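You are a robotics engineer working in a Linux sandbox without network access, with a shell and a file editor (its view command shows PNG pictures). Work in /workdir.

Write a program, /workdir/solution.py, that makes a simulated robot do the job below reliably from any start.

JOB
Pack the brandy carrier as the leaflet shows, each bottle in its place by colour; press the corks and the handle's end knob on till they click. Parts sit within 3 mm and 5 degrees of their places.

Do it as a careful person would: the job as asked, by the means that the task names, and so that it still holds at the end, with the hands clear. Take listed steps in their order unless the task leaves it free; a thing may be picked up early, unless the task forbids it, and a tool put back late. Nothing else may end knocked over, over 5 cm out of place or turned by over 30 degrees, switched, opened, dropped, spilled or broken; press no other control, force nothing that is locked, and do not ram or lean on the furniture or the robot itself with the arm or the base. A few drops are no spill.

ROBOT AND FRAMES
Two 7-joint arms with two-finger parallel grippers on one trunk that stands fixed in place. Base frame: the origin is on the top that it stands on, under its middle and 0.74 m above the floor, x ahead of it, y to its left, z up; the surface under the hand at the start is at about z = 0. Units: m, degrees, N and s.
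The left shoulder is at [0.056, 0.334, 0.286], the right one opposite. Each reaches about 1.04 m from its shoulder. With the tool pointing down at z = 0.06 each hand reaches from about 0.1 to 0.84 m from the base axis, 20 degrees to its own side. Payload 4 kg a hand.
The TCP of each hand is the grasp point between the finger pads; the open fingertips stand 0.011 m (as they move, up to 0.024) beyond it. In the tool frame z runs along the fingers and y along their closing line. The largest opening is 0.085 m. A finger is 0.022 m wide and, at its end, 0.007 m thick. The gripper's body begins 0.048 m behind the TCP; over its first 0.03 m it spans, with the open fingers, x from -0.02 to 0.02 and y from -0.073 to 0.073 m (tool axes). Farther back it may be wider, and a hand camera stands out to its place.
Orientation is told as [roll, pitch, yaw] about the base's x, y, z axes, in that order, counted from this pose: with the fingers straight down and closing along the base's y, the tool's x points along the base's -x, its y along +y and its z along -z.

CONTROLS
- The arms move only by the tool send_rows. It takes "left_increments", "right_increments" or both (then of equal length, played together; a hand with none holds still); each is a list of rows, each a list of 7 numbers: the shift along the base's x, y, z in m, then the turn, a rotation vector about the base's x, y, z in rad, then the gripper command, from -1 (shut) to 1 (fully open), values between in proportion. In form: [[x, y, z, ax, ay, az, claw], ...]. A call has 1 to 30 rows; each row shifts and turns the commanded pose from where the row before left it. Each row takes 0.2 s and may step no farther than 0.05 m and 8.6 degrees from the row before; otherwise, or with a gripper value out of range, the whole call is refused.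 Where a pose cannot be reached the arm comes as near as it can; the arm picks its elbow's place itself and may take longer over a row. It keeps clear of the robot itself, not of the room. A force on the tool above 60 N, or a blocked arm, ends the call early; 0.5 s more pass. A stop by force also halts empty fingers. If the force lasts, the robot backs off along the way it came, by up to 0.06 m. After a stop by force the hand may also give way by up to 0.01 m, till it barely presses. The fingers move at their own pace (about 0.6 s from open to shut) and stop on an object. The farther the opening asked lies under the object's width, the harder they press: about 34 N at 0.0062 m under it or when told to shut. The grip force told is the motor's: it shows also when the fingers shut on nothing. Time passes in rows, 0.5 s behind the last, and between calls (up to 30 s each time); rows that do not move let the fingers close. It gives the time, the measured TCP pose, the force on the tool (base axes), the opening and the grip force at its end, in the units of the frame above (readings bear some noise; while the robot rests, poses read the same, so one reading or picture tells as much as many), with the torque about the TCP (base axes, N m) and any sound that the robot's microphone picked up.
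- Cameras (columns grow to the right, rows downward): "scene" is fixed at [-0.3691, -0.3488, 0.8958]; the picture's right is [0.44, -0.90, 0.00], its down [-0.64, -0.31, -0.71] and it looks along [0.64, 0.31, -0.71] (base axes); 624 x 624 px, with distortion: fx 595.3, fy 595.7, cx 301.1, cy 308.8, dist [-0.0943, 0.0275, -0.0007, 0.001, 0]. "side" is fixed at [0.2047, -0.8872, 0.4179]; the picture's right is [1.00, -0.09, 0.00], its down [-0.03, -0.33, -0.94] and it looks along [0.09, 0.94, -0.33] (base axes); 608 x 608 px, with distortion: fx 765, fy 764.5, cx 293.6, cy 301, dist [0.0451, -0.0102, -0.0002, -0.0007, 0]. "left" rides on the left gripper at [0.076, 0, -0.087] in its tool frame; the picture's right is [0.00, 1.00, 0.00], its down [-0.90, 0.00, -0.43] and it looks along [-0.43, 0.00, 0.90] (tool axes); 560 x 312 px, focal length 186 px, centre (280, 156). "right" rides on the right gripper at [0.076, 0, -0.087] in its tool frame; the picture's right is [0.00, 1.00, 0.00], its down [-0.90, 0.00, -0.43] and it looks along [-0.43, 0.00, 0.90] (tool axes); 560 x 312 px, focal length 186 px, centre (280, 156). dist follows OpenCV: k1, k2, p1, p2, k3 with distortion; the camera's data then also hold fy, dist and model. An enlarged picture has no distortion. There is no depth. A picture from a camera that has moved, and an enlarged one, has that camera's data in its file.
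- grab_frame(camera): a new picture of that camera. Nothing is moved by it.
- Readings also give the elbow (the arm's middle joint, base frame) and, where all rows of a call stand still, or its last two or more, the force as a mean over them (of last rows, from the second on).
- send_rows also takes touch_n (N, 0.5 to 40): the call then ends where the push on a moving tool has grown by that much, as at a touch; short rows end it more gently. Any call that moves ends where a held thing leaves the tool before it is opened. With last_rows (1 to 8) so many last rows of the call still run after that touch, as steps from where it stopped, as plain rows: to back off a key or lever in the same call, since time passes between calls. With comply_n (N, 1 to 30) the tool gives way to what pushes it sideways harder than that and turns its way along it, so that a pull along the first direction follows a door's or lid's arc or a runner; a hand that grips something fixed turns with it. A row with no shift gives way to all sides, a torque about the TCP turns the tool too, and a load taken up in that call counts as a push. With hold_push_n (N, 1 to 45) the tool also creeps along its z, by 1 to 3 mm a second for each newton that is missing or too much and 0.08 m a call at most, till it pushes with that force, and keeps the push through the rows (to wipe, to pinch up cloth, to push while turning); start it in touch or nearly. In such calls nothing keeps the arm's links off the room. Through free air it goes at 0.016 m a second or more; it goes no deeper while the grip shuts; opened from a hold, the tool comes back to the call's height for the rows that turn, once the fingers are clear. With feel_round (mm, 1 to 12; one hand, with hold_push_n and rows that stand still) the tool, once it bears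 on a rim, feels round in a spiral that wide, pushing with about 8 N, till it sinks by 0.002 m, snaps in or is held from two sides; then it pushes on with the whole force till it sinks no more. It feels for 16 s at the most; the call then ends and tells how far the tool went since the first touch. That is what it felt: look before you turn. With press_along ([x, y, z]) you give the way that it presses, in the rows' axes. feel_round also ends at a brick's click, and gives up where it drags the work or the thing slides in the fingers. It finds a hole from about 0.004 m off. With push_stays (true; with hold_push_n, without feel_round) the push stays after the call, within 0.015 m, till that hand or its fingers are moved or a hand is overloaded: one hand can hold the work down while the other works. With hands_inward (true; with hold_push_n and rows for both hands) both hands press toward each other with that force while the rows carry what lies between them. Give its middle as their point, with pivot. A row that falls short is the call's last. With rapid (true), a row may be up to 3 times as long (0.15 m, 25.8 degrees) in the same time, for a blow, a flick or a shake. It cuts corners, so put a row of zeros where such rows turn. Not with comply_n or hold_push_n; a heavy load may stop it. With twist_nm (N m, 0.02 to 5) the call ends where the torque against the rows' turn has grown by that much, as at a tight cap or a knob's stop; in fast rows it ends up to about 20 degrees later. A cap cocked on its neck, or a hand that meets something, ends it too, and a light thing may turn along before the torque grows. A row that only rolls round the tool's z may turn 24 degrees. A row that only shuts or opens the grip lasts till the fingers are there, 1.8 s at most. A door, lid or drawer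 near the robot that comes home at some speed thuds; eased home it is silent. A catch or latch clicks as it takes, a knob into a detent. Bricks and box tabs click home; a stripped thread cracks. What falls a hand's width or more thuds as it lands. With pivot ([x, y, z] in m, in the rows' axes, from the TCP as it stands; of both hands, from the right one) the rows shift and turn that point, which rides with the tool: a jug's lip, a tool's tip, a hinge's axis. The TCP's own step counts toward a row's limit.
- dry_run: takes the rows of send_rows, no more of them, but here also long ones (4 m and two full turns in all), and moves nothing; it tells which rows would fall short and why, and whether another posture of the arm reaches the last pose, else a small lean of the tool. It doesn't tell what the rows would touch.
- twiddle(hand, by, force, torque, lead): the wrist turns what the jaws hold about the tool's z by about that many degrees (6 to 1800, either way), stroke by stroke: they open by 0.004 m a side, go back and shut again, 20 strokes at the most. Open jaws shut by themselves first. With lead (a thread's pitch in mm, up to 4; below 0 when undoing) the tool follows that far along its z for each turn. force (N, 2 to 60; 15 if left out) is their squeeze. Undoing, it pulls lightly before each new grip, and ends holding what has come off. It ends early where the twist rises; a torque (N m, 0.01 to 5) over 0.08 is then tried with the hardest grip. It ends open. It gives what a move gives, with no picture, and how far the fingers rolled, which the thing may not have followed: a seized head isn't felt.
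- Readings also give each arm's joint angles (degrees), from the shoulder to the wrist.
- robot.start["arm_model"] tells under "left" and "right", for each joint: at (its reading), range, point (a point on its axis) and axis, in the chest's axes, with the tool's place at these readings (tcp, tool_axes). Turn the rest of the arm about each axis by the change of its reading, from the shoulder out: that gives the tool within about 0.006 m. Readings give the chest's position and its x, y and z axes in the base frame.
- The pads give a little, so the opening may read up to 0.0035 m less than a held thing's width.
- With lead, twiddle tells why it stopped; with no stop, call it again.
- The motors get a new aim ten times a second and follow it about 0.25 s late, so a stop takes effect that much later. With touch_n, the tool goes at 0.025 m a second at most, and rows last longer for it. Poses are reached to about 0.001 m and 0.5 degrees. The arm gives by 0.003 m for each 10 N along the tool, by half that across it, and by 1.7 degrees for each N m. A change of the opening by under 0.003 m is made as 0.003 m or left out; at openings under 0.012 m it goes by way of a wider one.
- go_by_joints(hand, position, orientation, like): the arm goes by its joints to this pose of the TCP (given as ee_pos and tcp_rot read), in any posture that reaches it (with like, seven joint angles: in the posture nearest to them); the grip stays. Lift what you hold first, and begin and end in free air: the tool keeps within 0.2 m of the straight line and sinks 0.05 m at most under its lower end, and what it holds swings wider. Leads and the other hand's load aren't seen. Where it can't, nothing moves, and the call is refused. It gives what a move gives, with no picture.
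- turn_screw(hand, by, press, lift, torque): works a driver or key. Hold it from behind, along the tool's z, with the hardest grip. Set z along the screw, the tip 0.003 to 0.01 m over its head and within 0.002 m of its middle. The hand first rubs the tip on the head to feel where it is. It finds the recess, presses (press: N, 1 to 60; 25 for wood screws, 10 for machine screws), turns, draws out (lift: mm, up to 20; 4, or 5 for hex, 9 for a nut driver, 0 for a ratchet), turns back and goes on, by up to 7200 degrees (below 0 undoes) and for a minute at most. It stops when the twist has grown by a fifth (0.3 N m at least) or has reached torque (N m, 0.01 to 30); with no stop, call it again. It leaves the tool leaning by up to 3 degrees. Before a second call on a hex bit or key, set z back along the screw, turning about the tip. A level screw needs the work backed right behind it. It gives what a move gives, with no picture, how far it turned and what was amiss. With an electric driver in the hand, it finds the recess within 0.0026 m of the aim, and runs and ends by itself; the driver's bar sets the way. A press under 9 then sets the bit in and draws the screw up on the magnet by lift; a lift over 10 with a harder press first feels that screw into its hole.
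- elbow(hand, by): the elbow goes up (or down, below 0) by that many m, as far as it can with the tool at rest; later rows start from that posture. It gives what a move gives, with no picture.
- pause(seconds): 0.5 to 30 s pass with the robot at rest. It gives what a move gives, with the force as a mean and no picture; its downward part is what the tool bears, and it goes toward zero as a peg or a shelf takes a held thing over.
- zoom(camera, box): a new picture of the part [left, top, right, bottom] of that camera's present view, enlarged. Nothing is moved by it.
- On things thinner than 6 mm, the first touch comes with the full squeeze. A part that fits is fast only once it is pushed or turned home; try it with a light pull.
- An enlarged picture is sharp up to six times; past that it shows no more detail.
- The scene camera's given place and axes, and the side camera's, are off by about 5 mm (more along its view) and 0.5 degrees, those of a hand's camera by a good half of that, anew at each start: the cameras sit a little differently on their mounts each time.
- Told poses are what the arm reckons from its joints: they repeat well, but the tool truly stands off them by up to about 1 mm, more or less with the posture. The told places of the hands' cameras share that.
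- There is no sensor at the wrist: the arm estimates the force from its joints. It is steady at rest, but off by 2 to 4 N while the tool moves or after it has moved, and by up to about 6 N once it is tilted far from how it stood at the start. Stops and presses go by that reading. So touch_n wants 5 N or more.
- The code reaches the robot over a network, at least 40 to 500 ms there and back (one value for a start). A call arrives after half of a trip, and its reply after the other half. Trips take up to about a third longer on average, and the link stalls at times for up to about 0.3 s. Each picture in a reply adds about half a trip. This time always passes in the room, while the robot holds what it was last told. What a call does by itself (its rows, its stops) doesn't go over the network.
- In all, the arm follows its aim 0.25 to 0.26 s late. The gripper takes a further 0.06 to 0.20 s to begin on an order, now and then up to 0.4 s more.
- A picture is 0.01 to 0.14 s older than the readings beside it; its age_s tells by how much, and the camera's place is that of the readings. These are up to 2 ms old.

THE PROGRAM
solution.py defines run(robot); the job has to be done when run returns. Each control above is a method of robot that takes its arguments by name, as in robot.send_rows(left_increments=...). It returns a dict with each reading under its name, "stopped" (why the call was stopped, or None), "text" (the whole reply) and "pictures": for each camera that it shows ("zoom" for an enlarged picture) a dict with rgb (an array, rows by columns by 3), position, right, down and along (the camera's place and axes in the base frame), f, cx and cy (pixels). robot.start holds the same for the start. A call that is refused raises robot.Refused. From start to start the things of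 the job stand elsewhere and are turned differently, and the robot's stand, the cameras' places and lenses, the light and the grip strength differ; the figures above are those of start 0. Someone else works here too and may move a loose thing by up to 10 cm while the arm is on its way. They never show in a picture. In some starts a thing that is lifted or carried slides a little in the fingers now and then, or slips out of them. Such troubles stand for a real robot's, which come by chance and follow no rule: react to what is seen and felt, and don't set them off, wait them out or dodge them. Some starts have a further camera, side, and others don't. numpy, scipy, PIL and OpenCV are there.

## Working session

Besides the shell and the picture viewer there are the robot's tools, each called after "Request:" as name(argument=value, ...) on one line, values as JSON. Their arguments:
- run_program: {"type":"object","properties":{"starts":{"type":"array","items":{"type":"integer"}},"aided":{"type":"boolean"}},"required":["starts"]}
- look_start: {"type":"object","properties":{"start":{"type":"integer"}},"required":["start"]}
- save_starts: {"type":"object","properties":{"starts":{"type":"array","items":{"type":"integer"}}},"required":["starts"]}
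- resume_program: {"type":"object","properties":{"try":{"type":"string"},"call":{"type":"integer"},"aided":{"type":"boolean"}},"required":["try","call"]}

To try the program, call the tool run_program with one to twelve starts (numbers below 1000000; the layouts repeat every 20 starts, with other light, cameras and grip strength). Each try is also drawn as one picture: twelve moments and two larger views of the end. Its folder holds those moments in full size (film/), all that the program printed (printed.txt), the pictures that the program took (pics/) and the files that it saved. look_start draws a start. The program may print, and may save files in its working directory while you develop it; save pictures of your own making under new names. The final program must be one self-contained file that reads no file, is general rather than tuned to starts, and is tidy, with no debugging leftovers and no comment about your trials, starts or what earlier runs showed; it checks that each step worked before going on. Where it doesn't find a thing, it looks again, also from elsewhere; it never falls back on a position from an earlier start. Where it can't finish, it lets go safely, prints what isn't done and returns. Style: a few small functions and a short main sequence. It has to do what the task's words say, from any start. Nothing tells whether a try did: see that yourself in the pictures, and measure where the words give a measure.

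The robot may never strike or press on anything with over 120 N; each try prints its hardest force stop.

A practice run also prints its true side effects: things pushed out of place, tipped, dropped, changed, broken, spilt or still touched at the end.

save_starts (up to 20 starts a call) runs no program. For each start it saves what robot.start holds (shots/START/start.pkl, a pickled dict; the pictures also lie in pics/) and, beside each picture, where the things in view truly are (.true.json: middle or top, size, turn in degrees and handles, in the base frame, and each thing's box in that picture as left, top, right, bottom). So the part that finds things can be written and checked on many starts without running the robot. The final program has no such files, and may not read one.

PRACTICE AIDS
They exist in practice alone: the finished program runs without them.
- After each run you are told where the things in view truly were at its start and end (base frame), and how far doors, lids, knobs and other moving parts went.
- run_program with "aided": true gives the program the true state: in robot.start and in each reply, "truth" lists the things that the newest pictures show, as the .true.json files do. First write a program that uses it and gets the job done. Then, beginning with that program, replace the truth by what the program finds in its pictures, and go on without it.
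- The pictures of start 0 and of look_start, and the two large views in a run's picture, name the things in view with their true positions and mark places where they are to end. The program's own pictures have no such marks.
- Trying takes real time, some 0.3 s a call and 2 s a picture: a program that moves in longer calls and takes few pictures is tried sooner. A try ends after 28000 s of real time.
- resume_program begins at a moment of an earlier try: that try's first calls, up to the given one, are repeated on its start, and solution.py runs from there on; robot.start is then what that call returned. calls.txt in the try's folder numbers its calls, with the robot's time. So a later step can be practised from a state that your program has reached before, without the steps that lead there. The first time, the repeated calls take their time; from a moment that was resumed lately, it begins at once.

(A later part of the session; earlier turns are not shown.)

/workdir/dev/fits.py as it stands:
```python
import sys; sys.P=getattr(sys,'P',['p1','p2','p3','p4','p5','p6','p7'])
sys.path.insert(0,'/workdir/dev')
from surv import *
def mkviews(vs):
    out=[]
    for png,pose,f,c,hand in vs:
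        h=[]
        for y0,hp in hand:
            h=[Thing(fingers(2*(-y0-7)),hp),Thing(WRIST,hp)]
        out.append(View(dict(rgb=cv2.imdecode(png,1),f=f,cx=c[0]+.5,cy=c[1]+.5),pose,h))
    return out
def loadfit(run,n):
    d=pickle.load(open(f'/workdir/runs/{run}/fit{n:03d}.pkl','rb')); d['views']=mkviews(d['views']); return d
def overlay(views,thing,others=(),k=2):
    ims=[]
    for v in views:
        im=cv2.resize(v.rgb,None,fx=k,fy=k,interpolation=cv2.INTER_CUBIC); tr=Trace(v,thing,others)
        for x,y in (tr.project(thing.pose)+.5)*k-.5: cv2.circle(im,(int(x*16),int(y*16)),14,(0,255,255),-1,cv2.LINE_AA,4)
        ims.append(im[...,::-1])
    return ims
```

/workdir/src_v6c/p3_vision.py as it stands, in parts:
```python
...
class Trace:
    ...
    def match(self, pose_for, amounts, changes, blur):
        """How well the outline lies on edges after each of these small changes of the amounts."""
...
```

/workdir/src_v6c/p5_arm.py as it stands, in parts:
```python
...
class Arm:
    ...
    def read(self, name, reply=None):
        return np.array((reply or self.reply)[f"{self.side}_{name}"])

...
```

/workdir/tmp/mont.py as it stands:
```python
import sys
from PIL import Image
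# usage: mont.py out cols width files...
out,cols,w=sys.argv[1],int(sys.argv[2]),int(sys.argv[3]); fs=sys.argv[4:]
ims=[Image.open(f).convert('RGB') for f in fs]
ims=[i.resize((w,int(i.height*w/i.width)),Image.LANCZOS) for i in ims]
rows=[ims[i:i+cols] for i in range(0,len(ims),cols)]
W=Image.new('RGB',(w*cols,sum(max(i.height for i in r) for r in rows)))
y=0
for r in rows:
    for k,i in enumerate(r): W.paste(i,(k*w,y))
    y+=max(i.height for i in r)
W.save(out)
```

```bash
cd /workdir && awk '/plan6 /{f=1} f{print} /plan10 /{exit}' runs/023_start371/log.txt | cut -c1-210 | head -90
```

```text
  plan6 left pick [ 390.7 -152.4   39.5] h179.8 t-45.0 put [ 620.9 -220.    87.1] h-0.0 t45.0 c22.5 cpu 5.9
take left right card 
  323.9 r n34  -> [ 259.4 -490.4  379.6] h-40.1 t10.2 err[-0.6 -0.4 -0.4 -0.2 -0.1 -0.1] F[-1. -1. -1.] w12.9 g0 e53   
  325.1 l n1  -> [260.  490.3 380. ] h39.7 t9.9 err[ 0.   0.1 -0.1  0.   0.   0. ] F[-1.  1. -0.] w74.0 g0 e32   
  336.8 l n43  -> [ 391.  -152.2   84.2] h179.8 t-45.2 err[ 0.2  0.3 -0.3  0.1 -0.2  0.1] F[ 0. -1. -2.] w74.4 g0 e95   
  fit27 right card share 0.89 d[ 1.28  0.8  -1.09  0.    0.    0.2 ] at [ 433.15 -176.79   19.27] yaw 180.0 cpu 0.2
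  340.1 l n3 {'touch_n': 7} -> [ 392.3 -152.2   38.5] h179.7 t-45.1 err[ 0.3 -0.5  0.1  0.1 -0.1 -0.2] F[-1.  0. -1.] w74.0 g0 e93   
  341.8 l n1  -> [ 391.8 -152.2   40.5] h179.9 t-45.0 err[-0.5  0.   2.  -0.2  0.1  0.2] F[-0.  0.  1.] w50.0 g32 e94   
set_down left 
  352.7 l n28  -> [ 567.1 -263.9  134.9] h-14.0 t38.1 err[-53.6 -43.9  18.1   0.4   6.8 -14. ] F[-0. -1. -0.] w0.0 g12 e20  stopped in row 1: the held thing left the tool; the comm heard: thud
TROUBLE in set_down: the left hand stopped on its way: stopped in row 19 (left hand): the held thing left the tool; the commanded pose is now the measured one
TROUBLE in fetch: the left hand stopped on its way: stopped in row 19 (left hand): the held thing left the tool; the commanded pose is now the measured one
TROUBLE in pack: the left hand stopped on its way: stopped in row 19 (left hand): the held thing left the tool; the commanded pose is now the measured one
recover right card
let_go
  353.5 r n1  -> [ 259.  -490.3  380.1] h-40.1 t10.1 err[-0.4  0.1  0.5  0.1  0.1  0. ] F[-2. -1. -1.] w12.9 g0 e53   
  354.4 r n1  -> [ 259.  -490.3  380.1] h-40.1 t10.1 err[0. 0. 0. 0. 0. 0.] F[-1. -1. -1.] w22.9 g0 e53   
unwind
  355.2 r n1  -> [ 259.  -490.3  380.1] h-40.1 t10.1 err[0.  0.  0.1 0.  0.  0. ] F[-2. -1. -1.] w22.9 g0 e53   
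  357.7 l n1  -> [ 567.1 -263.8  134.9] h-14.0 t38.1 err[ 0.   0.1  0.   0.2 -0.   0. ] F[ 1. -2. -1.] w0.0 g27 e21   
  358.7 l n1  -> [ 567.1 -263.8  134.9] h-14.0 t38.1 err[0. 0. 0. 0. 0. 0.] F[ 1. -2. -1.] w10.0 g0 e21   
unwind
  361.0 l n1  -> [ 566.8 -263.4  379.7] h-14.0 t38.1 err[-0.3  0.4 -0.3  0.   0.   0. ] F[2. 0. 0.] w10.0 g0 e-1   
examine right card
  367.6 r n1  -> [ 260.4 -489.9  381.7] h-40.1 t10.1 err[ 0.   0.  -0.3  0.   0.   0. ] F[-0. -1. -1.] w85.1 g0 e8   
  375.1 r n28  -> [ 436.2 -103.4  184.6] h30.2 t-10.1 err[-0.2  0.3 -0.8  0.1  0.2  0.2] F[-0.  2. -0.] w85.1 g0 e72   
  375.9 r n1  -> [ 436.3 -103.5  186. ] h30.2 t-10.0 err[-0.1  0.2  0.6  0.2  0.1  0.2] F[ 1.  1. -0.] w85.1 g0 e72   
  377.1 r n1  -> [ 476.7 -173.4  185.6] h29.8 t-10.0 err[ 0.3 -0.4  0.3 -0.3 -0.1 -0.2] F[-0.  0. -0.] w85.1 g0 e67   
  378.4 r n1  -> [ 400.5 -170.2  196.5] h30.3 t-9.8 err[-0.5  0.2 -0.1  0.1 -0.2  0.3] F[-1.  1. -0.] w85.1 g0 e69   
  fit28 recognise right card [(0.6, 90, 90, [429.0, -178.0, 17.0]), (0.48, 91, -1, [457.0, -173.0, 34.0]), (0.48, 91, -1, [457.0, -172.0, 40.0]), (0.43, 90, -90, [461.0, -154.0, 1.0])] cpu 33
  ->   (array([ 429., -153.,   17.]), 'z', array([ 0.,  1., -0.]), 'y', array([-0.01,  0.  ,  1.  ]))
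look_round
  416.6 r n31  -> [ 234.9 -489.6  380.4] h-25.2 t10.2 err[-0.1  0.4  0.4 -0.1 -0.2 -0.2] F[ 2. -2. -1.] w85.1 g0 e11   
  422.3 r n25  -> [ 336.  -280.6  379.2] h15.0 t14.7 err[ 1.  -0.6 -0.8  0.   0.3  0. ] F[-1. -1.  0.] w85.1 g0 e72   
  430.3 r n19  -> [314.4 -50.1 380. ] h140.2 t15.2 err[-0.6 -0.1  0.   0.2  0.1  0.2] F[-1.  1.  1.] w85.1 g0 e66   
  435.4 r n22  -> [455.7 -59.8 380.4] h25.1 t5.1 err[ 0.7  0.2  0.4  0.  -0.1  0.1] F[ 1. -2.  1.] w85.1 g0 e35   
  442.8 r n31  -> [ 259.3 -489.7  380.2] h-39.8 t9.7 err[-0.7  0.3  0.2  0.2  0.2  0.2] F[-0. -0.  1.] w85.1 g0 e42   
  445.4 l n10  -> [235.6 490.3 380.2] h25.1 t9.7 err[0.6 0.3 0.2 0.1 0.4 0.1] F[ 2. -0. -2.] w10.0 g0 e31   
  451.0 l n25  -> [334.7 280.4 379.7] h-15.1 t14.9 err[-0.3  0.4 -0.3 -0.1  0.1 -0.1] F[-1. -1. -0.] w10.0 g0 e44   
  459.0 l n19  -> [315.   49.5 380.4] h220.4 t15.4 err[ 0.  -0.5  0.4 -0.   0.5  0.4] F[ 2.  1. -2.] w10.0 g0 e48   
  464.1 l n22  -> [455.5  60.3 379.7] h-25.1 t4.9 err[ 0.5  0.3 -0.3  0.3 -0.  -0.1] F[-0.  1. -1.] w10.0 g0 e24   
take_stock 
  fit29 carrier share 0.52 d[-0.85  1.88  0.    0.    0.   -1.99] at [341.84  80.91   0.  ] yaw -90.0 cpu 3.4
  stock7 [('carrier', [342.0, 81.0], 0), ('left card', [342.0, 103.0], 0), ('right card', [429.0, -178.0], 90), ('red bottle', [372.0, 332.0], 0), ('black bottle', [436.0, 260.0], 0), ('blue bottle', [200.0, 27
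pack right card
fetch right card
move_to 
  plan8 right pick [ 451.1 -152.9   34.6] h-0.1 t0.4 put [ 640.  -198.    22.1] h90.0 t0.0 c40.7 cpu 5.7
take right right card 
  493.3 l n31  -> [259.9 489.3 380. ] h39.8 t9.7 err[-0.1 -0.7 -0.  -0.3  0.1 -0.2] F[0. 1. 1.] w10.0 g0 e57   
  494.3 r n1  -> [ 259.3 -489.7  380.2] h-39.8 t9.7 err[0. 0. 0. 0. 0. 0.] F[-0. -0.  2.] w74.0 g0 e42   
  502.0 r n25  -> [ 450.8 -153.4   79.4] h-0.2 t0.5 err[-0.3 -0.5 -0.2  0.2 -0.1 -0.1] F[0. 0. 1.] w74.0 g0 e23   
  fit30 right card share 0.51 d[ 0.08 -0.04  0.46 -0.    0.   -0.15] at [ 429.24 -177.96   17.41] yaw 179.8 cpu 0.1
  505.1 r n3 {'touch_n': 7} -> [ 451.8 -153.    34.9] h-0.3 t0.4 err[ 0.5  0.1 -0.1 -0.2 -0.  -0.1] F[ 0.  0. -1.] w74.0 g0 e21   
  507.1 r n1  -> [ 454.5 -151.7   43.5] h-0.2 t0.7 err[ 2.7  1.3  8.6  0.2 -0.3  0.1] F[-0. -1. 17.] w0.0 g2 e23   
TROUBLE in take: the fingers missed the right card
TROUBLE in fetch: the fingers missed the right card
TROUBLE in pack: the fingers missed the right card
recover right card
let_go
  507.9 l n1  -> [259.8 489.4 380. ] h39.9 t9.7 err[-0.1  0.1  0.   0.  -0.   0.1] F[0. 1. 0.] w10.0 g0 e57   
  508.8 l n1  -> [259.7 489.4 380.1] h39.9 t9.7 err[-0.1  0.   0.1  0.   0.   0. ] F[1. 1. 0.] w20.0 g0 e57   
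unwind
  509.6 l n1  -> [259.7 489.4 380.1] h39.9 t9.7 err[0.  0.  0.1 0.  0.  0. ] F[0. 1. 0.] w20.0 g0 e57   
  512.2 r n1  -> [ 454.5 -151.6   43.5] h-0.2 t0.7 err[0.  0.1 0.  0.  0.  0. ] F[-0. -1. 17.] w0.0 g2 e23   
  513.6 r n1  -> [ 454.8 -151.7   43.9] h-0.2 t0.6 err[ 0.3 -0.1  0.4  0.   0.1  0. ] F[ 2. -1.  2.] w10.0 g0 e22   
unwind
  516.3 r n1  -> [ 451.7 -153.1  371.2] h-0.2 t0.7 err[-3.1 -1.4 -8.8  0.1 -0.1  0. ] F[ 2. -0. -1.] w10.0 g0 e16   
examine right card
  521.2 r n1  -> [ 260.5 -490.   381.4] h-40.0 t9.9 err[ 0.3  0.1 -0.1 -0.   0.1  0.1] F[2. 1. 0.] w85.1 g0 e6   
  528.8 r n28  -> [ 432.7 -105.2  183. ] h30.1 t-10.0 err[ 0.  -0.3 -0.4 -0.2 -0.1  0.1] F[-0.  3. -1.] w85.1 g0 e73   
  529.6 r n1  -> [ 432.7 -105.3  183.4] h30.0 t-9.9 err[ 0.  -0.4 -0.  -0.1 -0.2  0. ] F[-0.  3. -1.] w85.1 g0 e72   
  530.8 r n1  -> [ 472.5 -174.   183.5] h30.1 t-9.9 err[-0.2  0.2 -0.   0.1 -0.1  0.1] F[ 0. -0. -1.] w85.1 g0 e74   
  532.1 r n1  -> [ 397.1 -171.4  195.4] h30.1 t-10.0 err[-0.   0.1  0.7  0.1  0.   0.1] F[ 0.  1. -1.] w85.1 g0 e68   
  fit31 recognise right card [(0.6, 89, 90, [429.0, -178.0, 17.0]), (0.39, 90, -90, [477.0, -175.0, 2.0]), (0.36, 97, 180, [507.0, -198.0, 26.0]), (0.35, 90, 180, [507.0, -216.0, 27.0])] cpu 30
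  ->   (array([ 429., -153.,   18.]), 'z', array([0.  , 1.  , 0.01]), 'y', array([-0.01, -0.01,  1.  ]))
look_round
  569.7 r n28  -> [ 260.4 -490.   379.9] h-40.1 t10.0 err[ 0.4 -0.  -0.1  0.1 -0.1 -0.1] F[ 2.  2. -0.] w85.1 g0 e6   
  574.8 r n22  -> [ 358.9 -279.8  380. ] h0.1 t14.9 err[-1.1  0.2 -0.   0.2  0.1  0.1] F[-0. -0.  0.] w85.1 g0 e51   
  582.8 r n19  -> [340.4 -50.3 379.1] h125.1 t15.1 err[ 0.4 -0.3 -0.9  0.4 -0.4  0.1] F[-0. -1.  1.] w85.1 g0 e55   
  587.9 r n22  -> [479.7 -59.7 380.7] h10.1 t4.9 err[-0.3  0.3  0.7  0.3  0.2  0.1] F[-0.  0.  1.] w85.1 g0 e27   
  595.3 r n31  -> [ 260.2 -489.8  379.6] h-39.8 t10.0 err[ 0.2  0.2 -0.4 -0.1  0.1  0.2] F[ 2. -0.  0.] w85.1 g0 e44   
  596.0 l n1  -> [260.3 490.1 380.2] h40.2 t9.9 err[ 0.3  0.1  0.2 -0.2 -0.1  0.2] F[ 0. -0. -1.] w20.0 g0 e7   
  601.1 l n22  -> [359.1 280.1 379.5] h0.1 t14.8 err[-0.9  0.1 -0.5 -0.   0.2  0.1] F[-0.  1. -1.] w20.0 g0 e46   
  609.1 l n19  -> [340.3  50.  379.8] h235.3 t15.3 err[ 0.3  0.  -0.2 -0.4  0.   0.3] F[1. 2. 1.] w20.0 g0 e56   
  614.2 l n22  -> [479.7  59.7 380.3] h-10.3 t4.9 err[-0.3 -0.3  0.3 -0.3  0.2 -0.3] F[-0.  1. -1.] w20.0 g0 e28   
take_stock 
  fit32 carrier share 0.52 d[-0.81  1.73  0.    0.    0.   -2.17] at [341.7   80.87   0.  ] yaw -90.2 cpu 3.2
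  stock9 [('carrier', [342.0, 81.0], 0), ('left card', [342.0, 103.0], 0), ('right card', [429.0, -178.0], 89), ('red bottle', [372.0, 332.0], 0), ('black bottle', [432.0, 260.0], 0), ('blue bottle', [200.0, 27
pack right card
```

```bash
cd /workdir && python3 tmp/mont.py tmp/m.jpg 3 560 runs/023_start371/fit0{11,12,25,26,30,31}.jpg && python3 -c "
from PIL import Image; print(Image.open('/workdir/tmp/m.jpg').size)"
```

```text
(1680, 1560)
```

View /workdir/tmp/m.jpg

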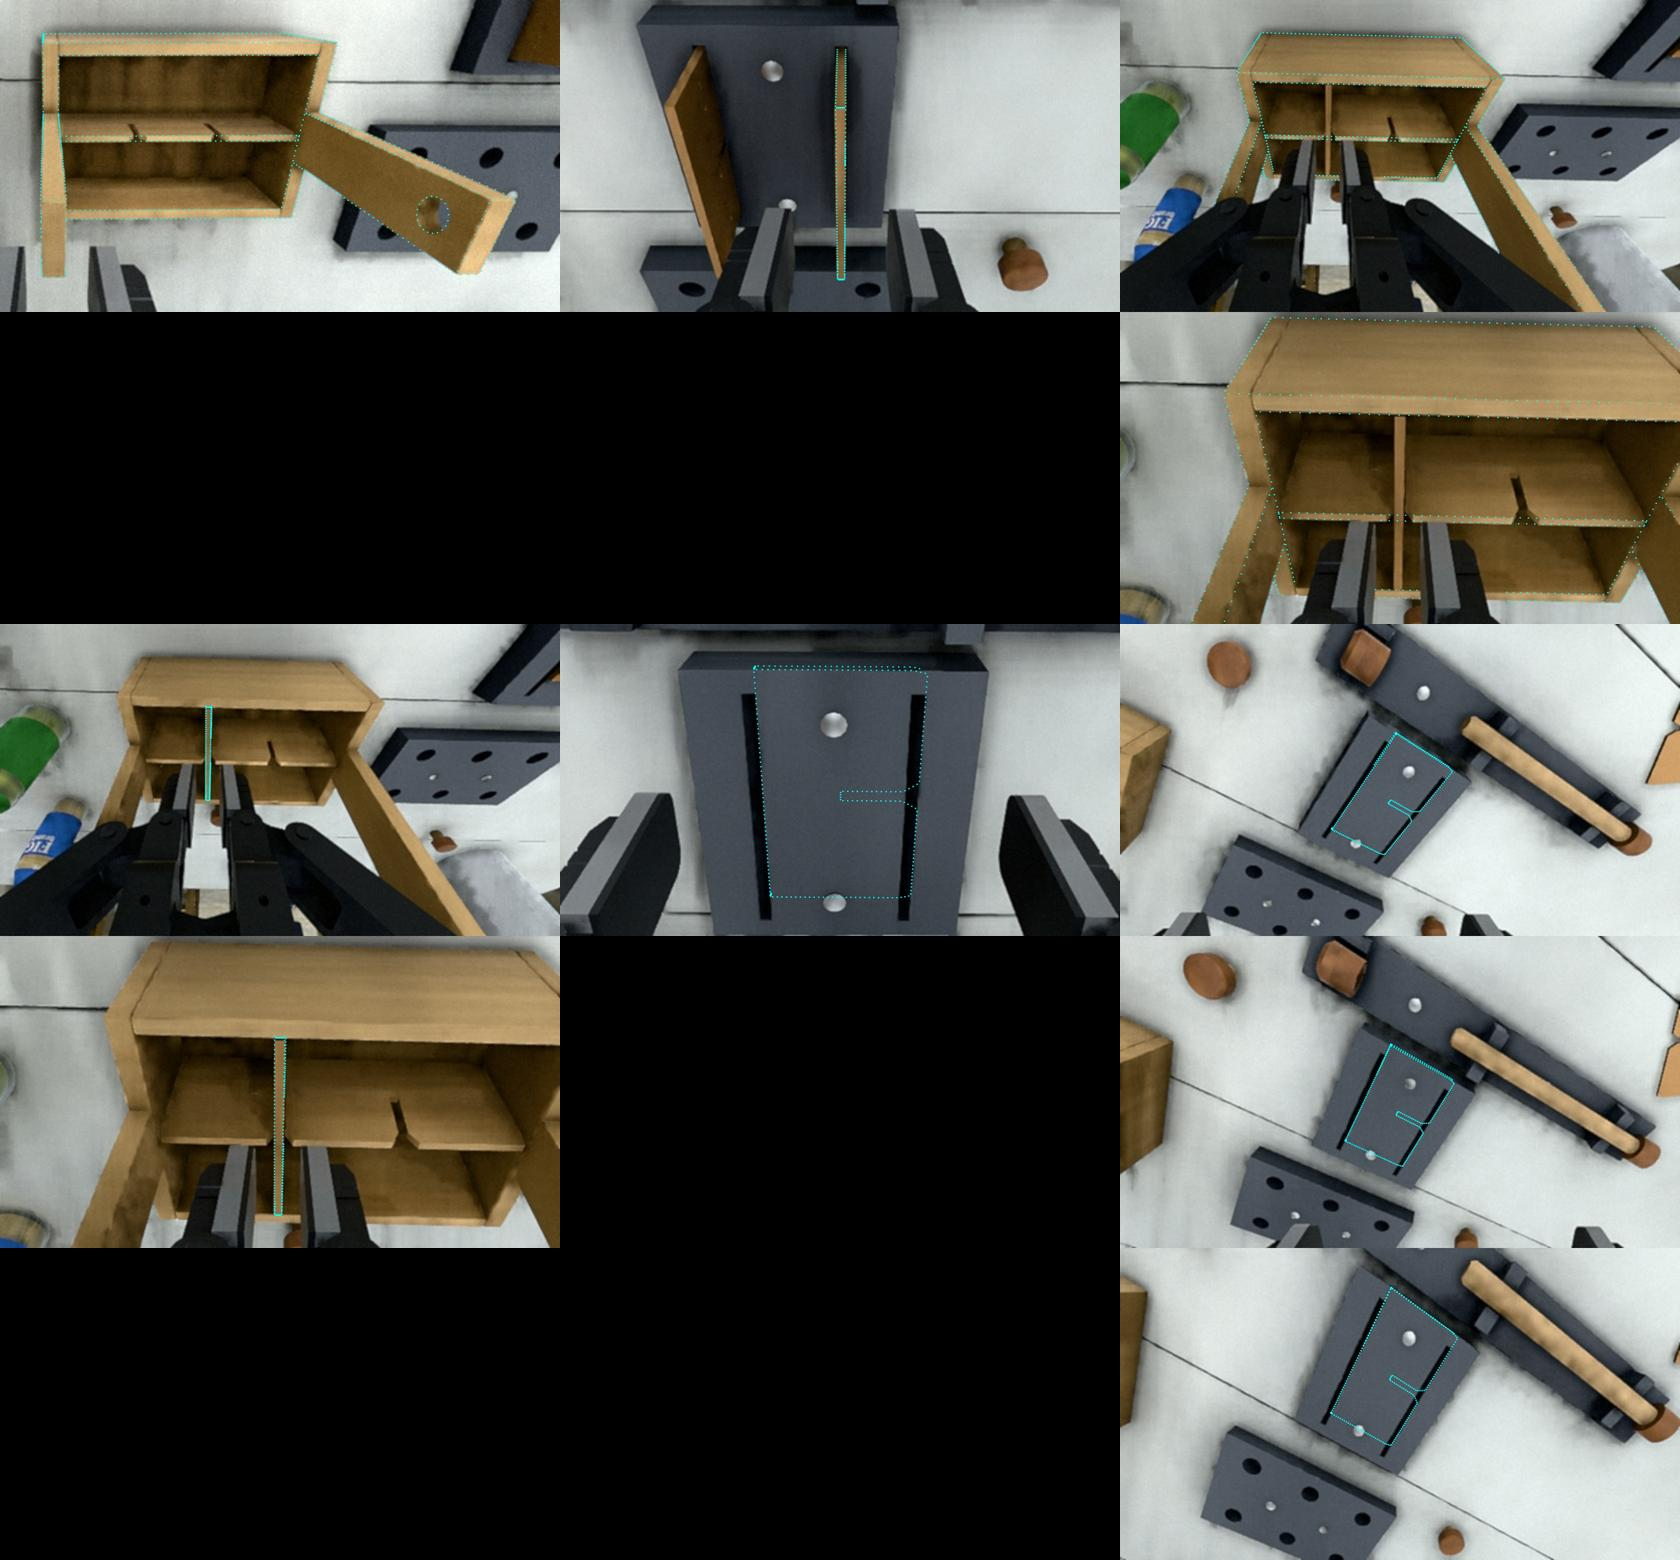

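```bash
cd /workdir; python3 - <<'E'
import re,glob
for d in sorted(glob.glob('runs/023_*')):
    L=open(d+'/log.txt').read().splitlines()
    for i,l in enumerate(L):
        m=re.match(r'  plan\d+ (\w+) pick (\[.*?\]) h(\S+) t(\S+) put (\[.*?\]) h(\S+) t(\S+)',l)
        if m and abs(abs(float(m[7]))-45)<1 and float(m[5].strip('[]').split()[2])>75:
            j=next((k for k in range(i,len(L)) if L[k].startswith('set_down')),None)
            k2=next((k for k in range(i+1,len(L)) if L[k].startswith(('  plan','TROUBLE'))),len(L))
            if j is None or j>k2: continue
            seg=L[j:k2]
            fits=[re.search(r'share (\S+) d(\[.*?\])',x).groups() for x in seg if 'fit' in x and 'share' in x]
            t=[x for x in seg if 'touch_n' in x]
            nxt=next((k for k in range(k2+1,len(L)) if L[k].startswith(('  plan','TROUBLE','insert'))),len(L)-1)
            ok='TOPPLE' if 'not where' in L[nxt] else 'ok' if L[nxt].startswith('insert') or 'plan' in L[nxt] else L[nxt][:40]
            thud=['thud' in x for x in seg]
            print(d[-3:],m[1][0],'pick t',m[4],'put',m[5],'h',m[6],'t',m[7],ok,re.sub(' +',' ',str(fits)), re.sub(' +',' ',re.search(r'err(\[.*?\]) F(\[.*?\])',t[0])[0]) if t else '')
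E
```

```text
360 r pick t 45.0 put [273.5  86.5  87.1] h -45.0 t -45.0 TROUBLE in pack: the left hand stopped o [('0.37', '[-0.09 -0.05 0.07 0.22 -0.18 -0.34]'), ('0.87', '[-1.24 -0.13 4.37 0.49 0.18 -0.5 ]')] err[ 0.5 -0.1 8.2 -0. -0.1 -0.2] F[-2. -1. 1.]
360 l pick t -45.1 put [660.   -5.5  79.5] h 270.0 t 45.0 TOPPLE [('0.18', '[-0. -0.32 0.04 -0.12 -0.02 -0.07]'), ('0.63', '[-5.13 -0.4 4.16 0.05 -7.66 0.07]')] err[-0.5 -0.5 33.2 7.5 -0.2 -0.1] F[ 1. 0. -0.]
361 l pick t -45.0 put [ 620.9 -140.    87.1] h -0.0 t 45.0 TOPPLE [('0.89', '[ 1.23 -0.14 1.28 -0.26 0.52 -0.01]'), ('0.95', '[ 0.67 0.05 2.34 -0.17 0.35 0.08]')] err[ 1.4 0.3 4.2 -0.1 -0. -0. ] F[-3. 0. 6.]
361 r pick t 45.0 put [ 273.5 -286.5   87.1] h 45.0 t -45.0 TOPPLE [('0.47', '[ 0.15 -0.43 0.4 0.23 0.05 0.01]'), ('0.88', '[-2.75 0.07 3.43 -0. 0.04 -0.08]')] err[ 0.4 -0. 7.9 -0.2 0.1 -0.4] F[ 1. -1. 0.]
361 r pick t 45.0 put [ 260.  -280.9   87.1] h 90.0 t -45.0 TOPPLE [('0.57', '[-0.15 -0.07 0.79 0.15 -0.72 -0.07]'), ('0.83', '[-2.36 0.04 5.07 -0.01 0.42 -0.06]')] err[ 0.3 -0.2 8.1 0.2 0. 0.3] F[2. 0. 0.]
361 r pick t -31.9 put [626.5  -6.5  87.1] h -45.0 t 45.0 TOPPLE [('0.56', '[-0.33 0.31 -0.3 -0.53 -0.48 0.43]'), ('0.61', '[-1.56 0.18 1.08 -0.62 -0.59 0.42]')] err[ 0.4 -0.4 7.2 0.1 0.4 -0.2] F[ 4. -1. 2.]
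361 r pick t -45.0 put [626.5  -6.5  87.1] h -45.0 t 45.0 ok [('0.72', '[ 0.94 -0.48 1. -0.18 0.31 -0.26]'), ('0.92', '[-0.88 0.12 3.87 -0.17 0.07 -0.2 ]')] err[ 0.9 -0.1 6.7 0.1 0.1 -0.3] F[3. 0. 0.]
362 l pick t -45.0 put [ 433.5 -246.5   87.1] h 225.0 t 45.0 TOPPLE [('0.40', '[ 0.77 -0.26 0.75 0.12 1.07 -0.07]'), ('0.90', '[0.26 0.06 2.94 0. 0.48 0.14]')] err[-0.5 -0.2 4.3 -0.1 0. 0.1] F[1. 1. 2.]
362 l pick t 45.0 put [ 233.5 -326.5   87.1] h 45.0 t -45.0 TOPPLE [('0.48', '[-0.65 -0.03 0.32 0.05 -0.84 -0.04]'), ('0.86', '[-2.66 0.03 3.62 0.04 0.36 -0.09]')] err[-0.3 0.2 4.9 0.1 -0. 0. ] F[ 2. -0. 3.]
362 l pick t 45.0 put [ 400.9 -260.    87.1] h 180.0 t -45.0 TOPPLE [('0.49', '[-0.06 0.56 0.28 -0.39 0.01 0.08]'), ('0.90', '[-3.52 -0.05 3.82 -0.17 0.26 0.25]')] err[ 0.5 -0.2 6.1 0.2 -0. -0. ] F[ 2. -1. 3.]
362 r pick t -23.0 put [ 620.  -260.9   87.1] h 270.0 t 45.0 ok [('0.90', '[-0.24 -0.12 0.15 -0.09 -0.38 0.45]'), ('0.93', '[-0.67 0.01 0.77 -0.01 -0.47 0.55]')] err[ 0.1 -0.4 7.1 -0.2 0.4 -0. ] F[-1. 0. 0.]
362 l pick t 45.0 put [ 413.5 -246.5   87.1] h 45.0 t -45.0 TOPPLE [('0.67', '[-0.38 -0.18 1.08 0.11 -0.98 -0.05]'), ('0.89', '[-3.49 -0.02 3.42 0.11 1.28 -0.08]')] err[-0. -0.1 5.1 -0.3 0. -0.2] F[1. 0. 2.]
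363 l pick t 45.0 put [626.5 -13.5  87.1] h 225.0 t -45.0 TOPPLE [('0.44', '[-0.35 -0.39 0.22 0.15 -0.36 0.04]'), ('0.92', '[-1.72 0. 3.64 0.08 0.36 -0.09]')] err[ 0.6 0.8 7.3 0.1 0.2 -0. ] F[1. 1. 1.]
363 r pick t 45.0 put [ 219.1 -220.    87.1] h 0.0 t -45.0 TOPPLE [('0.45', '[ 0.22 0.09 0.56 0.02 -0.16 -0.21]'), ('0.86', '[-1.02 -0.13 4.43 0.26 0.28 -0.23]')] err[-0.5 -0.4 7.5 0.1 0.2 -0. ] F[ 2. -1. 1.]
363 r pick t 45.0 put [ 373.5 -333.5   87.1] h -45.0 t -45.0 TOPPLE [('0.55', '[-0.51 0.19 0.53 -0.19 -0.85 0.11]'), ('0.88', '[-2.49 -0.03 3.59 -0.14 0.37 0.21]')] err[-0.2 -0.8 7.7 -0.1 0.2 -0. ] F[ 2. -1. 2.]
363 r pick t -45.0 put [580.  100.9  87.1] h 90.0 t 45.0 TOPPLE [('0.83', '[ 1.01 0.28 1.21 -0.03 0.26 0.03]'), ('0.89', '[ 0.19 -0.06 2.55 -0.18 0.06 -0.13]')] err[-0.5 0.4 8.9 0.1 0.3 -0.2] F[2. 1. 2.]
363 r pick t 45.0 put [ 233.5 -213.5   87.1] h -45.0 t -45.0 TOPPLE [('0.54', '[-0.49 -0.12 0.46 0.01 -0.72 0.02]'), ('0.88', '[-1.78 -0.07 3.06 -0. -0.05 0.08]')] err[-0.1 0.4 7.3 0.1 -0.1 -0.1] F[ 3. -1. 3.]
363 r pick t -44.3 put [580.  100.9  87.1] h 90.0 t 45.0 TOPPLE [('0.60', '[ 1.19 -0.03 0.88 0.04 -0.27 -0.14]'), ('0.91', '[-1.27 -0.01 4.87 -0.3 -0.66 -0.35]')] err[ 0.3 -0.1 7.2 -0.1 -0. 0.1] F[2. 1. 3.]
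365 r pick t 45.0 put [406.5  -6.5  87.1] h 135.0 t -45.0 ok [('0.41', '[-0.34 0.24 0.21 0.04 -0.53 -0.27]'), ('0.87', '[-1.72 -0.06 4.19 0.16 -0.02 -0.18]')] err[-0.1 0.6 7. -0.3 0.1 -0.2] F[ 2. -0. 1.]
367 l pick t 45.0 put [366.5 -13.5  87.1] h 225.0 t -45.0 TOPPLE [('0.47', '[-0.64 -0.07 -0.05 0.16 -0.57 -0.15]'), ('0.86', '[-2.03 -0.11 3.4 0.38 0.07 -0.34]')] err[-0.5 -1.1 6.4 -0. 0.2 -0.2] F[0. 0. 4.]
367 l pick t -45.0 put [566.5 -73.5  87.1] h 45.0 t 45.0 ok [('0.83', '[ 1.01 0.23 1.16 0.06 0.68 -0.12]'), ('0.91', '[ 0.2 -0.05 2.55 -0.06 0.51 -0.25]')] err[ 0.2 -1. 6.9 0.2 -0.2 0.2] F[-1. -1. 6.]
367 r pick t 45.0 put [393.5 -13.5  87.1] h -45.0 t -45.0 TOPPLE [('0.59', '[-0.47 -0.46 0.18 0.2 -0.53 -0.01]'), ('0.90', '[-2.6 -0. 4.1 0.14 0.71 -0.18]')] err[ 0. 0.3 7.5 -0.2 0. -0.5] F[1. 0. 2.]
367 r pick t 45.0 put [566.5 -46.5  87.1] h 135.0 t -45.0 TOPPLE [('0.32', '[ 0.46 -0.18 0.46 0.02 0.2 0.08]'), ('0.91', '[-0.45 0.09 4.7 -0.19 0.31 0.18]')] err[-0.6 0.3 6.5 0.1 0.1 -0.2] F[-3. 1. -1.]
367 r pick t 45.0 put [393.5 -13.5  87.1] h -45.0 t -45.0 TOPPLE [('0.53', '[-0.16 -0.39 0.45 0.26 -0.4 -0.13]'), ('0.90', '[-1.71 -0.04 3.6 0.22 0.43 -0.29]')] err[-0.2 -0.3 7.5 0. 0.1 0.2] F[ 0. -1. 1.]
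367 r pick t 45.0 put [ 313.5 -373.5   87.1] h -45.0 t -45.0 ok [('0.65', '[-0.08 0.09 0.58 -0.16 -0.41 0.14]'), ('0.88', '[-1.76 0.07 3.65 -0.15 0.55 0.18]')] err[-0.5 -0.6 7.6 -0. 0.1 -0.2] F[ 1. -0. 1.]
369 r pick t -45.0 put [293.5 226.5  87.1] h 135.0 t 45.0 TOPPLE [('0.21', '[-0.3 -0.16 -0.15 0.05 -0.05 0.04]'), ('0.93', '[ 0.71 0.02 3.72 0.13 -0.31 0.2 ]')] err[-0.5 0.8 7.1 -0. -0.1 -0.1] F[2. 0. 3.]
369 r pick t -45.0 put [ 640.  -159.1   87.1] h 90.0 t 45.0 TOPPLE [('0.23', '[-0.65 0.01 -0.38 -0.06 0.01 0.13]'), ('0.93', '[ 0.81 -0.09 2.73 -0.19 -0.2 0.13]')] err[ 0.4 0.2 7. -0.2 0. -0.3] F[ 2. -1. 2.]
369 r pick t 45.0 put [213.5 126.5  87.1] h -45.0 t -45.0 TOPPLE [('0.49', '[-0.35 0.14 0.41 0.08 -0.54 -0.17]'), ('0.91', '[-1.4 -0.03 3.41 0.16 -0.1 -0.14]')] err[ 0. 0.6 7.7 0.2 -0.2 -0.1] F[ 2. -0. 2.]
369 r pick t -45.0 put [293.5 226.5  87.1] h 135.0 t 45.0 TOPPLE [('0.19', '[-0.36 -0.05 -0.24 -0.03 -0.06 0.07]'), ('0.91', '[ 0.67 -0.08 3.57 0.08 -0.07 0.22]')] err[ 0.2 -0. 7. 0. -0.1 0. ] F[2. 0. 3.]
369 r pick t 45.0 put [293.5 226.5  87.1] h -45.0 t -45.0 TOPPLE [('0.57', '[-0.23 0.28 0.01 -0.32 -0.11 0.27]'), ('0.90', '[-0.81 0.08 2.79 -0.33 0.01 0.36]')] err[-0.4 0.3 7.3 0. 0.1 0.2] F[ 3. -1. 2.]
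369 r pick t -45.0 put [366.5 173.5  87.1] h -45.0 t 45.0 TOPPLE [('0.52', '[ 0.95 0.07 0.83 -0.29 0.43 -0.1 ]'), ('0.93', '[ 1.32 -0.07 1.71 -0.37 -0.16 -0.1 ]')] err[ 0.1 0.6 7.1 -0.3 -0.2 -0. ] F[-1. 1. -1.]
371 l pick t -45.0 put [ 620.9 -220.    87.1] h -0.0 t 45.0 TROUBLE in fetch: the left hand stopped  [] 
373 r pick t -45.0 put [ 413.5 -113.5   87.1] h 135.0 t 45.0 ok [('0.77', '[ 1.28 0.36 1.01 -0.37 -0.01 -0.15]'), ('0.90', '[ 0.45 -0. 2.68 -0.49 -0.33 -0.51]')] err[ 0.3 0.4 7.1 -0.3 -0.2 0.3] F[-1. 0. 1.]
379 l pick t -45.0 put [ 620.9 -200.    87.1] h -0.0 t 45.0 ok [('0.19', '[-0.51 -0.1 -0.25 0.03 -0.05 -0.04]'), ('0.95', '[ 0.63 0.07 3.37 -0.23 0.48 -0.27]')] err[0.6 0.7 5.6 0. 0.4 0.1] F[-2. -0. 1.]
379 r pick t 45.0 put [ 373.5 -306.5   87.1] h 45.0 t -45.0 TOPPLE [('0.47', '[-0.22 -0.2 0.43 0.17 -0.5 -0.02]'), ('0.89', '[-1.26 0. 3.5 0.1 -0.09 -0.08]')] err[ 0.3 -0.6 7.7 0.3 -0. 0. ] F[0. 1. 2.]
379 l pick t 45.0 put [326.5 -13.5  87.1] h 225.0 t -45.0 TOPPLE [('0.46', '[ 0.01 0.29 0.22 -0.24 0.04 0.1 ]'), ('0.81', '[-2.54 -0. 3.1 -0.05 -0.13 0.07]')] err[ 0.6 -0. 6.6 0.3 -0.1 0.2] F[-5. -1. 1.]
379 l pick t 45.0 put [326.5 -13.5  87.1] h 225.0 t -45.0 TOPPLE [('0.54', '[-0.06 -0.34 0.34 0.23 -0.18 -0.05]'), ('0.81', '[-0.55 -0.01 4.17 0.15 -0.36 -0.17]')] err[-0.5 -0.4 5.7 0.2 0.1 0. ] F[-2. -0. 1.]
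379 r pick t 45.0 put [ 379.1 -320.    87.1] h 0.0 t -45.0 TROUBLE in take: the fingers missed the  [('0.53', '[-0. 0.46 0.6 -0.29 -0.39 0.09]'), ('0.91', '[-1.72 -0.02 4.74 -0.17 0.42 0.28]')] err[ 0.3 -0.1 7.7 0. 0.1 -0.1] F[-0. -1. 2.]
379 r pick t 45.0 put [ 379.1 -320.    87.1] h 0.0 t -45.0 TOPPLE [('0.40', '[ 0.23 -0.1 0.65 0.12 -0.25 -0.18]'), ('0.86', '[-0.78 -0.11 4.19 0.36 0.04 -0.32]')] err[ 0.2 -0.1 7.8 0.1 -0.1 -0.1] F[-1. 0. 3.]
379 r pick t 45.0 put [ 379.1 -320.    87.1] h -0.0 t -45.0 TROUBLE in take: the fingers missed the  [('0.35', '[ 0.55 0.02 0.23 0.17 0.48 -0.26]'), ('0.90', '[-0.75 -0.14 6.09 0.58 0.78 -0.61]')] err[ 1.2 0. 7.3 -0.1 -0.1 0.2] F[-0. 0. 3.]
382 r pick t 45.0 put [ 233.5 -326.5   87.1] h 45.0 t -45.0 TOPPLE [('0.37', '[-0.2 -0.03 0.16 -0.08 -0.49 0.17]'), ('0.88', '[-2.37 0.09 4.85 -0.44 0.6 0.49]')] err[ 0.4 0.4 7.8 -0.3 -0.1 0. ] F[-0. -2. 2.]
382 l pick t 45.0 put [366.5 -73.5  87.1] h 225.0 t -45.0 TROUBLE in fetch: the left hand stopped  [] 
382 l pick t 45.0 put [366.5 -73.5  87.1] h 225.0 t -45.0 ok [('0.86', '[ 0.08 0.1 1.18 -0.11 -0.46 0.08]'), ('0.89', '[-1.14 0.06 2.17 -0.06 0.39 0.07]')] err[-0.2 -0.6 5.9 0.5 -0.3 0.2] F[-3. 1. 2.]
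399 l pick t -45.0 put [ 620.9 -200.    87.1] h -0.0 t 45.0 TOPPLE [('0.76', '[ 1.07 -0.52 1.05 -0.22 0.76 -0.19]'), ('0.96', '[-0.78 0.09 4.16 -0.19 0.48 -0.1 ]')] err[ 0.4 -0. 4.5 0.1 -0.3 0.1] F[-2. -2. 6.]
399 l pick t 45.0 put [213.5  13.5  87.1] h 45.0 t -45.0 TOPPLE [('0.47', '[-0.49 0.32 0.5 -0.28 -0.84 0.2 ]'), ('0.86', '[-2.56 0.02 3.84 -0.42 0.34 0.46]')] err[ 0.1 -0. 5.8 -0.3 -0.1 0. ] F[-1. -1. 2.]
399 r pick t 45.0 put [ 373.5 -306.5   87.1] h 45.0 t -45.0 TOPPLE [('0.61', '[ 0.15 -0.16 0.22 0.05 0.06 0.03]'), ('0.89', '[-0.43 -0.03 3.33 -0.04 0.04 0.01]')] err[ 0.7 0.6 7.7 0.2 -0.3 0.2] F[2. 2. 3.]
399 l pick t 45.0 put [486.5 -13.5  87.1] h 225.0 t -45.0 ok [('0.69', '[-0.15 0.11 1.51 -0.08 -1. 0.05]'), ('0.89', '[-2.24 -0.03 3.43 -0.09 0.46 0.08]')] err[ 0.7 0.3 6.3 -0.3 -0.1 0.1] F[ 1. -3. 4.]
```

```bash
cd /workdir && cat dev/offline.py | head -40; cat dev/rec_test.py | head -40; grep -n "missed" -B4 runs/023_start379/log.txt | cut -c1-190 | head -24
```

```text
"""Helpers: views from a run's pics/ folder."""
import json, glob, sys, types
import numpy as np, cv2
src = "".join(open(f).read() for f in sorted(glob.glob("/workdir/src/p*.py")))
exec(src)
np.set_printoptions(precision=2, suppress=True, linewidth=200)
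def pic(run, n):
    f = glob.glob(f"/workdir/runs/{run}/pics/{n:03d}_*.json")[0]
    d = json.load(open(f)); d["rgb"] = cv2.imread(f[:-4] + "png")[..., ::-1].copy(); return d
def told(p, lift=0):
    t = shift(*1000 * np.array(p["position"]) + [0, 0, lift])
    t[:3, :3] = Rotation.from_matrix(np.c_[p["right"], p["down"], p["along"]]).as_matrix()
    return t @ inverse(CAMERA)
def view(run, n, camera, opening=85, lift=0):
    p = pic(run, n); tool = told(p, lift)
    return View(p, tool @ camera, [Thing(fingers(opening), tool), Thing(WRIST, tool)])
def calib(run, ns):
    a = types.SimpleNamespace(); share = Arm.calibrate(a, [view(run, n, CAMERA) for n in ns]); return a.camera, share
def show(thing, views, others=()):
    ims = []
    for v in views:
        im = cv2.resize(v.rgb, None, fx=2, fy=2, interpolation=cv2.INTER_CUBIC)
        tr = Trace(v, thing, others)
        for x, y in (tr.project(thing.pose) + 0.5) * 2 - 0.5: cv2.circle(im, (int(x * 16), int(y * 16)), 14, (0, 255, 255), -1, cv2.LINE_AA, 4)
        ims.append(im)
    return np.vstack(ims)[..., ::-1]
"""rec_test.py KIND [runs...]: offline test of Scene.recognise on the close views of run 015"""
import sys,re,ast; sys.path.insert(0,'/workdir/dev')
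from fits import *
kind=sys.argv[1]; only=sys.argv[2:]
rows=[]
for f in sorted(glob.glob('/workdir/runs/015_*/log.txt')):
    run=f.split('/')[-2]; cur=None
    for l in open(f):
        if l.startswith('DROPPED'):
            m=re.match(r"DROPPED (.*) at",l); cur=dict(run=run,name=m[1],truth=[],n=None); rows.append(cur)
        elif l.startswith('TRUTH') and cur: cur['truth']=ast.literal_eval(l[l.index('['):])
        elif 'recognise' in l and cur and not cur['n']: cur['n']=int(re.search(r"fit(\d+)",l)[1])
ims=[]
for r in rows:
    if r['name'].split()[-1]!=kind or not r['n'] or (only and r['run'][-3:] not in only and f"{r['run'][-3:]}:{r['n']}" not in only): continue
    d=loadfit(r['run'],r['n']); s=pickle.load(open(sorted(glob.glob(f"/workdir/runs/{r['run']}/survey*.pkl"))[-1],'rb'))
    sc=Scene(); sc.rack.pose,sc.leaflet.pose=s['fixed']
    o=dict(d['others'])
    for p in [sc.carrier]+sc.parts: p.pose=o.get(p.name)
    part=next(p for p in sc.parts if p.name==r['name']); part.pose=d['start']
    t=time.time(); sc.recognise(part,d['views']); t=time.time()-t
    tr=r['truth'][:1]; tc=1000*np.array(tr[0]['centre']) if tr else None
    txt=f"{r['run'][-3:]}:{r['n']} "+(f"{tc.round()} t{tr[0]['tilt']} y{tr[0]['yaw']:.0f}" if tr else '')+' | '
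    if part.pose is None: txt+='None'
    else: txt+=f"{part.middle().round()} t{np.degrees(np.arccos(part.pose[2,2].clip(-1,1))):.0f} b{bearing(part.pose[:,2]):.0f} x{bearing(part.pose[:,0]):.0f}"+(f" err {length(part.middle()-tc):.1f}" if tr else '')
    pickle.dump(dict(part=part.name,parts=[(p.name,p.pose,False) for p in [sc.carrier]+sc.parts],fixed=s['fixed']),open(f"/workdir/tmp/cases/{kind}_{r['run'][-3:]}_{r['n']}.pkl",'wb'))
    print(txt,getattr(sc,'dbg',''),f'{t:.0f}s',flush=True)
    im=overlay(d['views'],Thing(part.shape,part.pose),sc.things(part,ROOM[0]),1)[0].copy() if part.pose is not None else d['views'][0].rgb[...,::-1].copy()
    cv2.putText(im,f"{r['run'][-3:]}:{r['n']}",(5,25),0,.8,(0,0,255),2); ims.append(im)
while len(ims)%3: ims.append(ims[0]*0)
cv2.imwrite(f'/workdir/tmp/rec_{kind}.jpg',np.vstack([np.hstack(ims[i:i+3]) for i in range(0,len(ims),3)]))
432-  1180.7 r n19  -> [ 359.7 -285.   120.9] h89.9 t-45.3 err[-0.3  0.5 -0.6 -0.3  0.2 -0.1] F[2. 3. 1.] w26.9 g0 e61   
433-  fit60 right card share 0.67 d[-2.2  -2.   -0.    0.    0.   -0.16] at [ 357.72 -347.     43.  ] yaw -26.7 cpu 0.1
434-  1184.2 r n3 {'touch_n': 7} -> [ 358.  -288.    77.2] h89.9 t-44.9 err[ 0.1 -0.5  0.7  0.1 -0.2  0.1] F[2. 2. 1.] w26.9 g0 e62   
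435-  1185.2 r n1  -> [ 357.9 -288.1   77.2] h89.9 t-44.9 err[-0.1 -0.1  0.   0.   0.   0. ] F[2. 2. 1.] w0.0 g34 e62   
436:TROUBLE in take: the fingers missed the right card
437:TROUBLE in fetch: the fingers missed the right card
438:TROUBLE in pack: the fingers missed the right card
--
648-  1775.2 r n19  -> [ 360.1 -354.2  120.8] h-89.7 t-45.4 err[ 0.1  0.3 -0.7  0.4 -0.2  0.3] F[ 1.  0. -0.] w26.9 g0 e73   
649-  fit82 right card share 0.57 d[-0.82 -4.51 -0.27  0.   -0.    0.39] at [ 359.01 -299.51   42.73] yaw -89.6 cpu 0.1
650-  1778.6 r n3 {'touch_n': 7} -> [ 358.9 -359.    76.9] h-89.8 t-45.0 err[-0.5  0.   0.7 -0.   0.2 -0.2] F[ 2.  1. -0.] w26.9 g0 e77   
651-  1779.8 r n1  -> [ 358.9 -359.    76.9] h-89.9 t-44.9 err[ 0.   0.   0.  -0.1 -0.1 -0.1] F[ 2.  1. -0.] w0.0 g34 e77   
652:TROUBLE in take: the fingers missed the right card
653:TROUBLE in fetch: the fingers missed the right card
654:TROUBLE in pack: the fingers missed the right card
```

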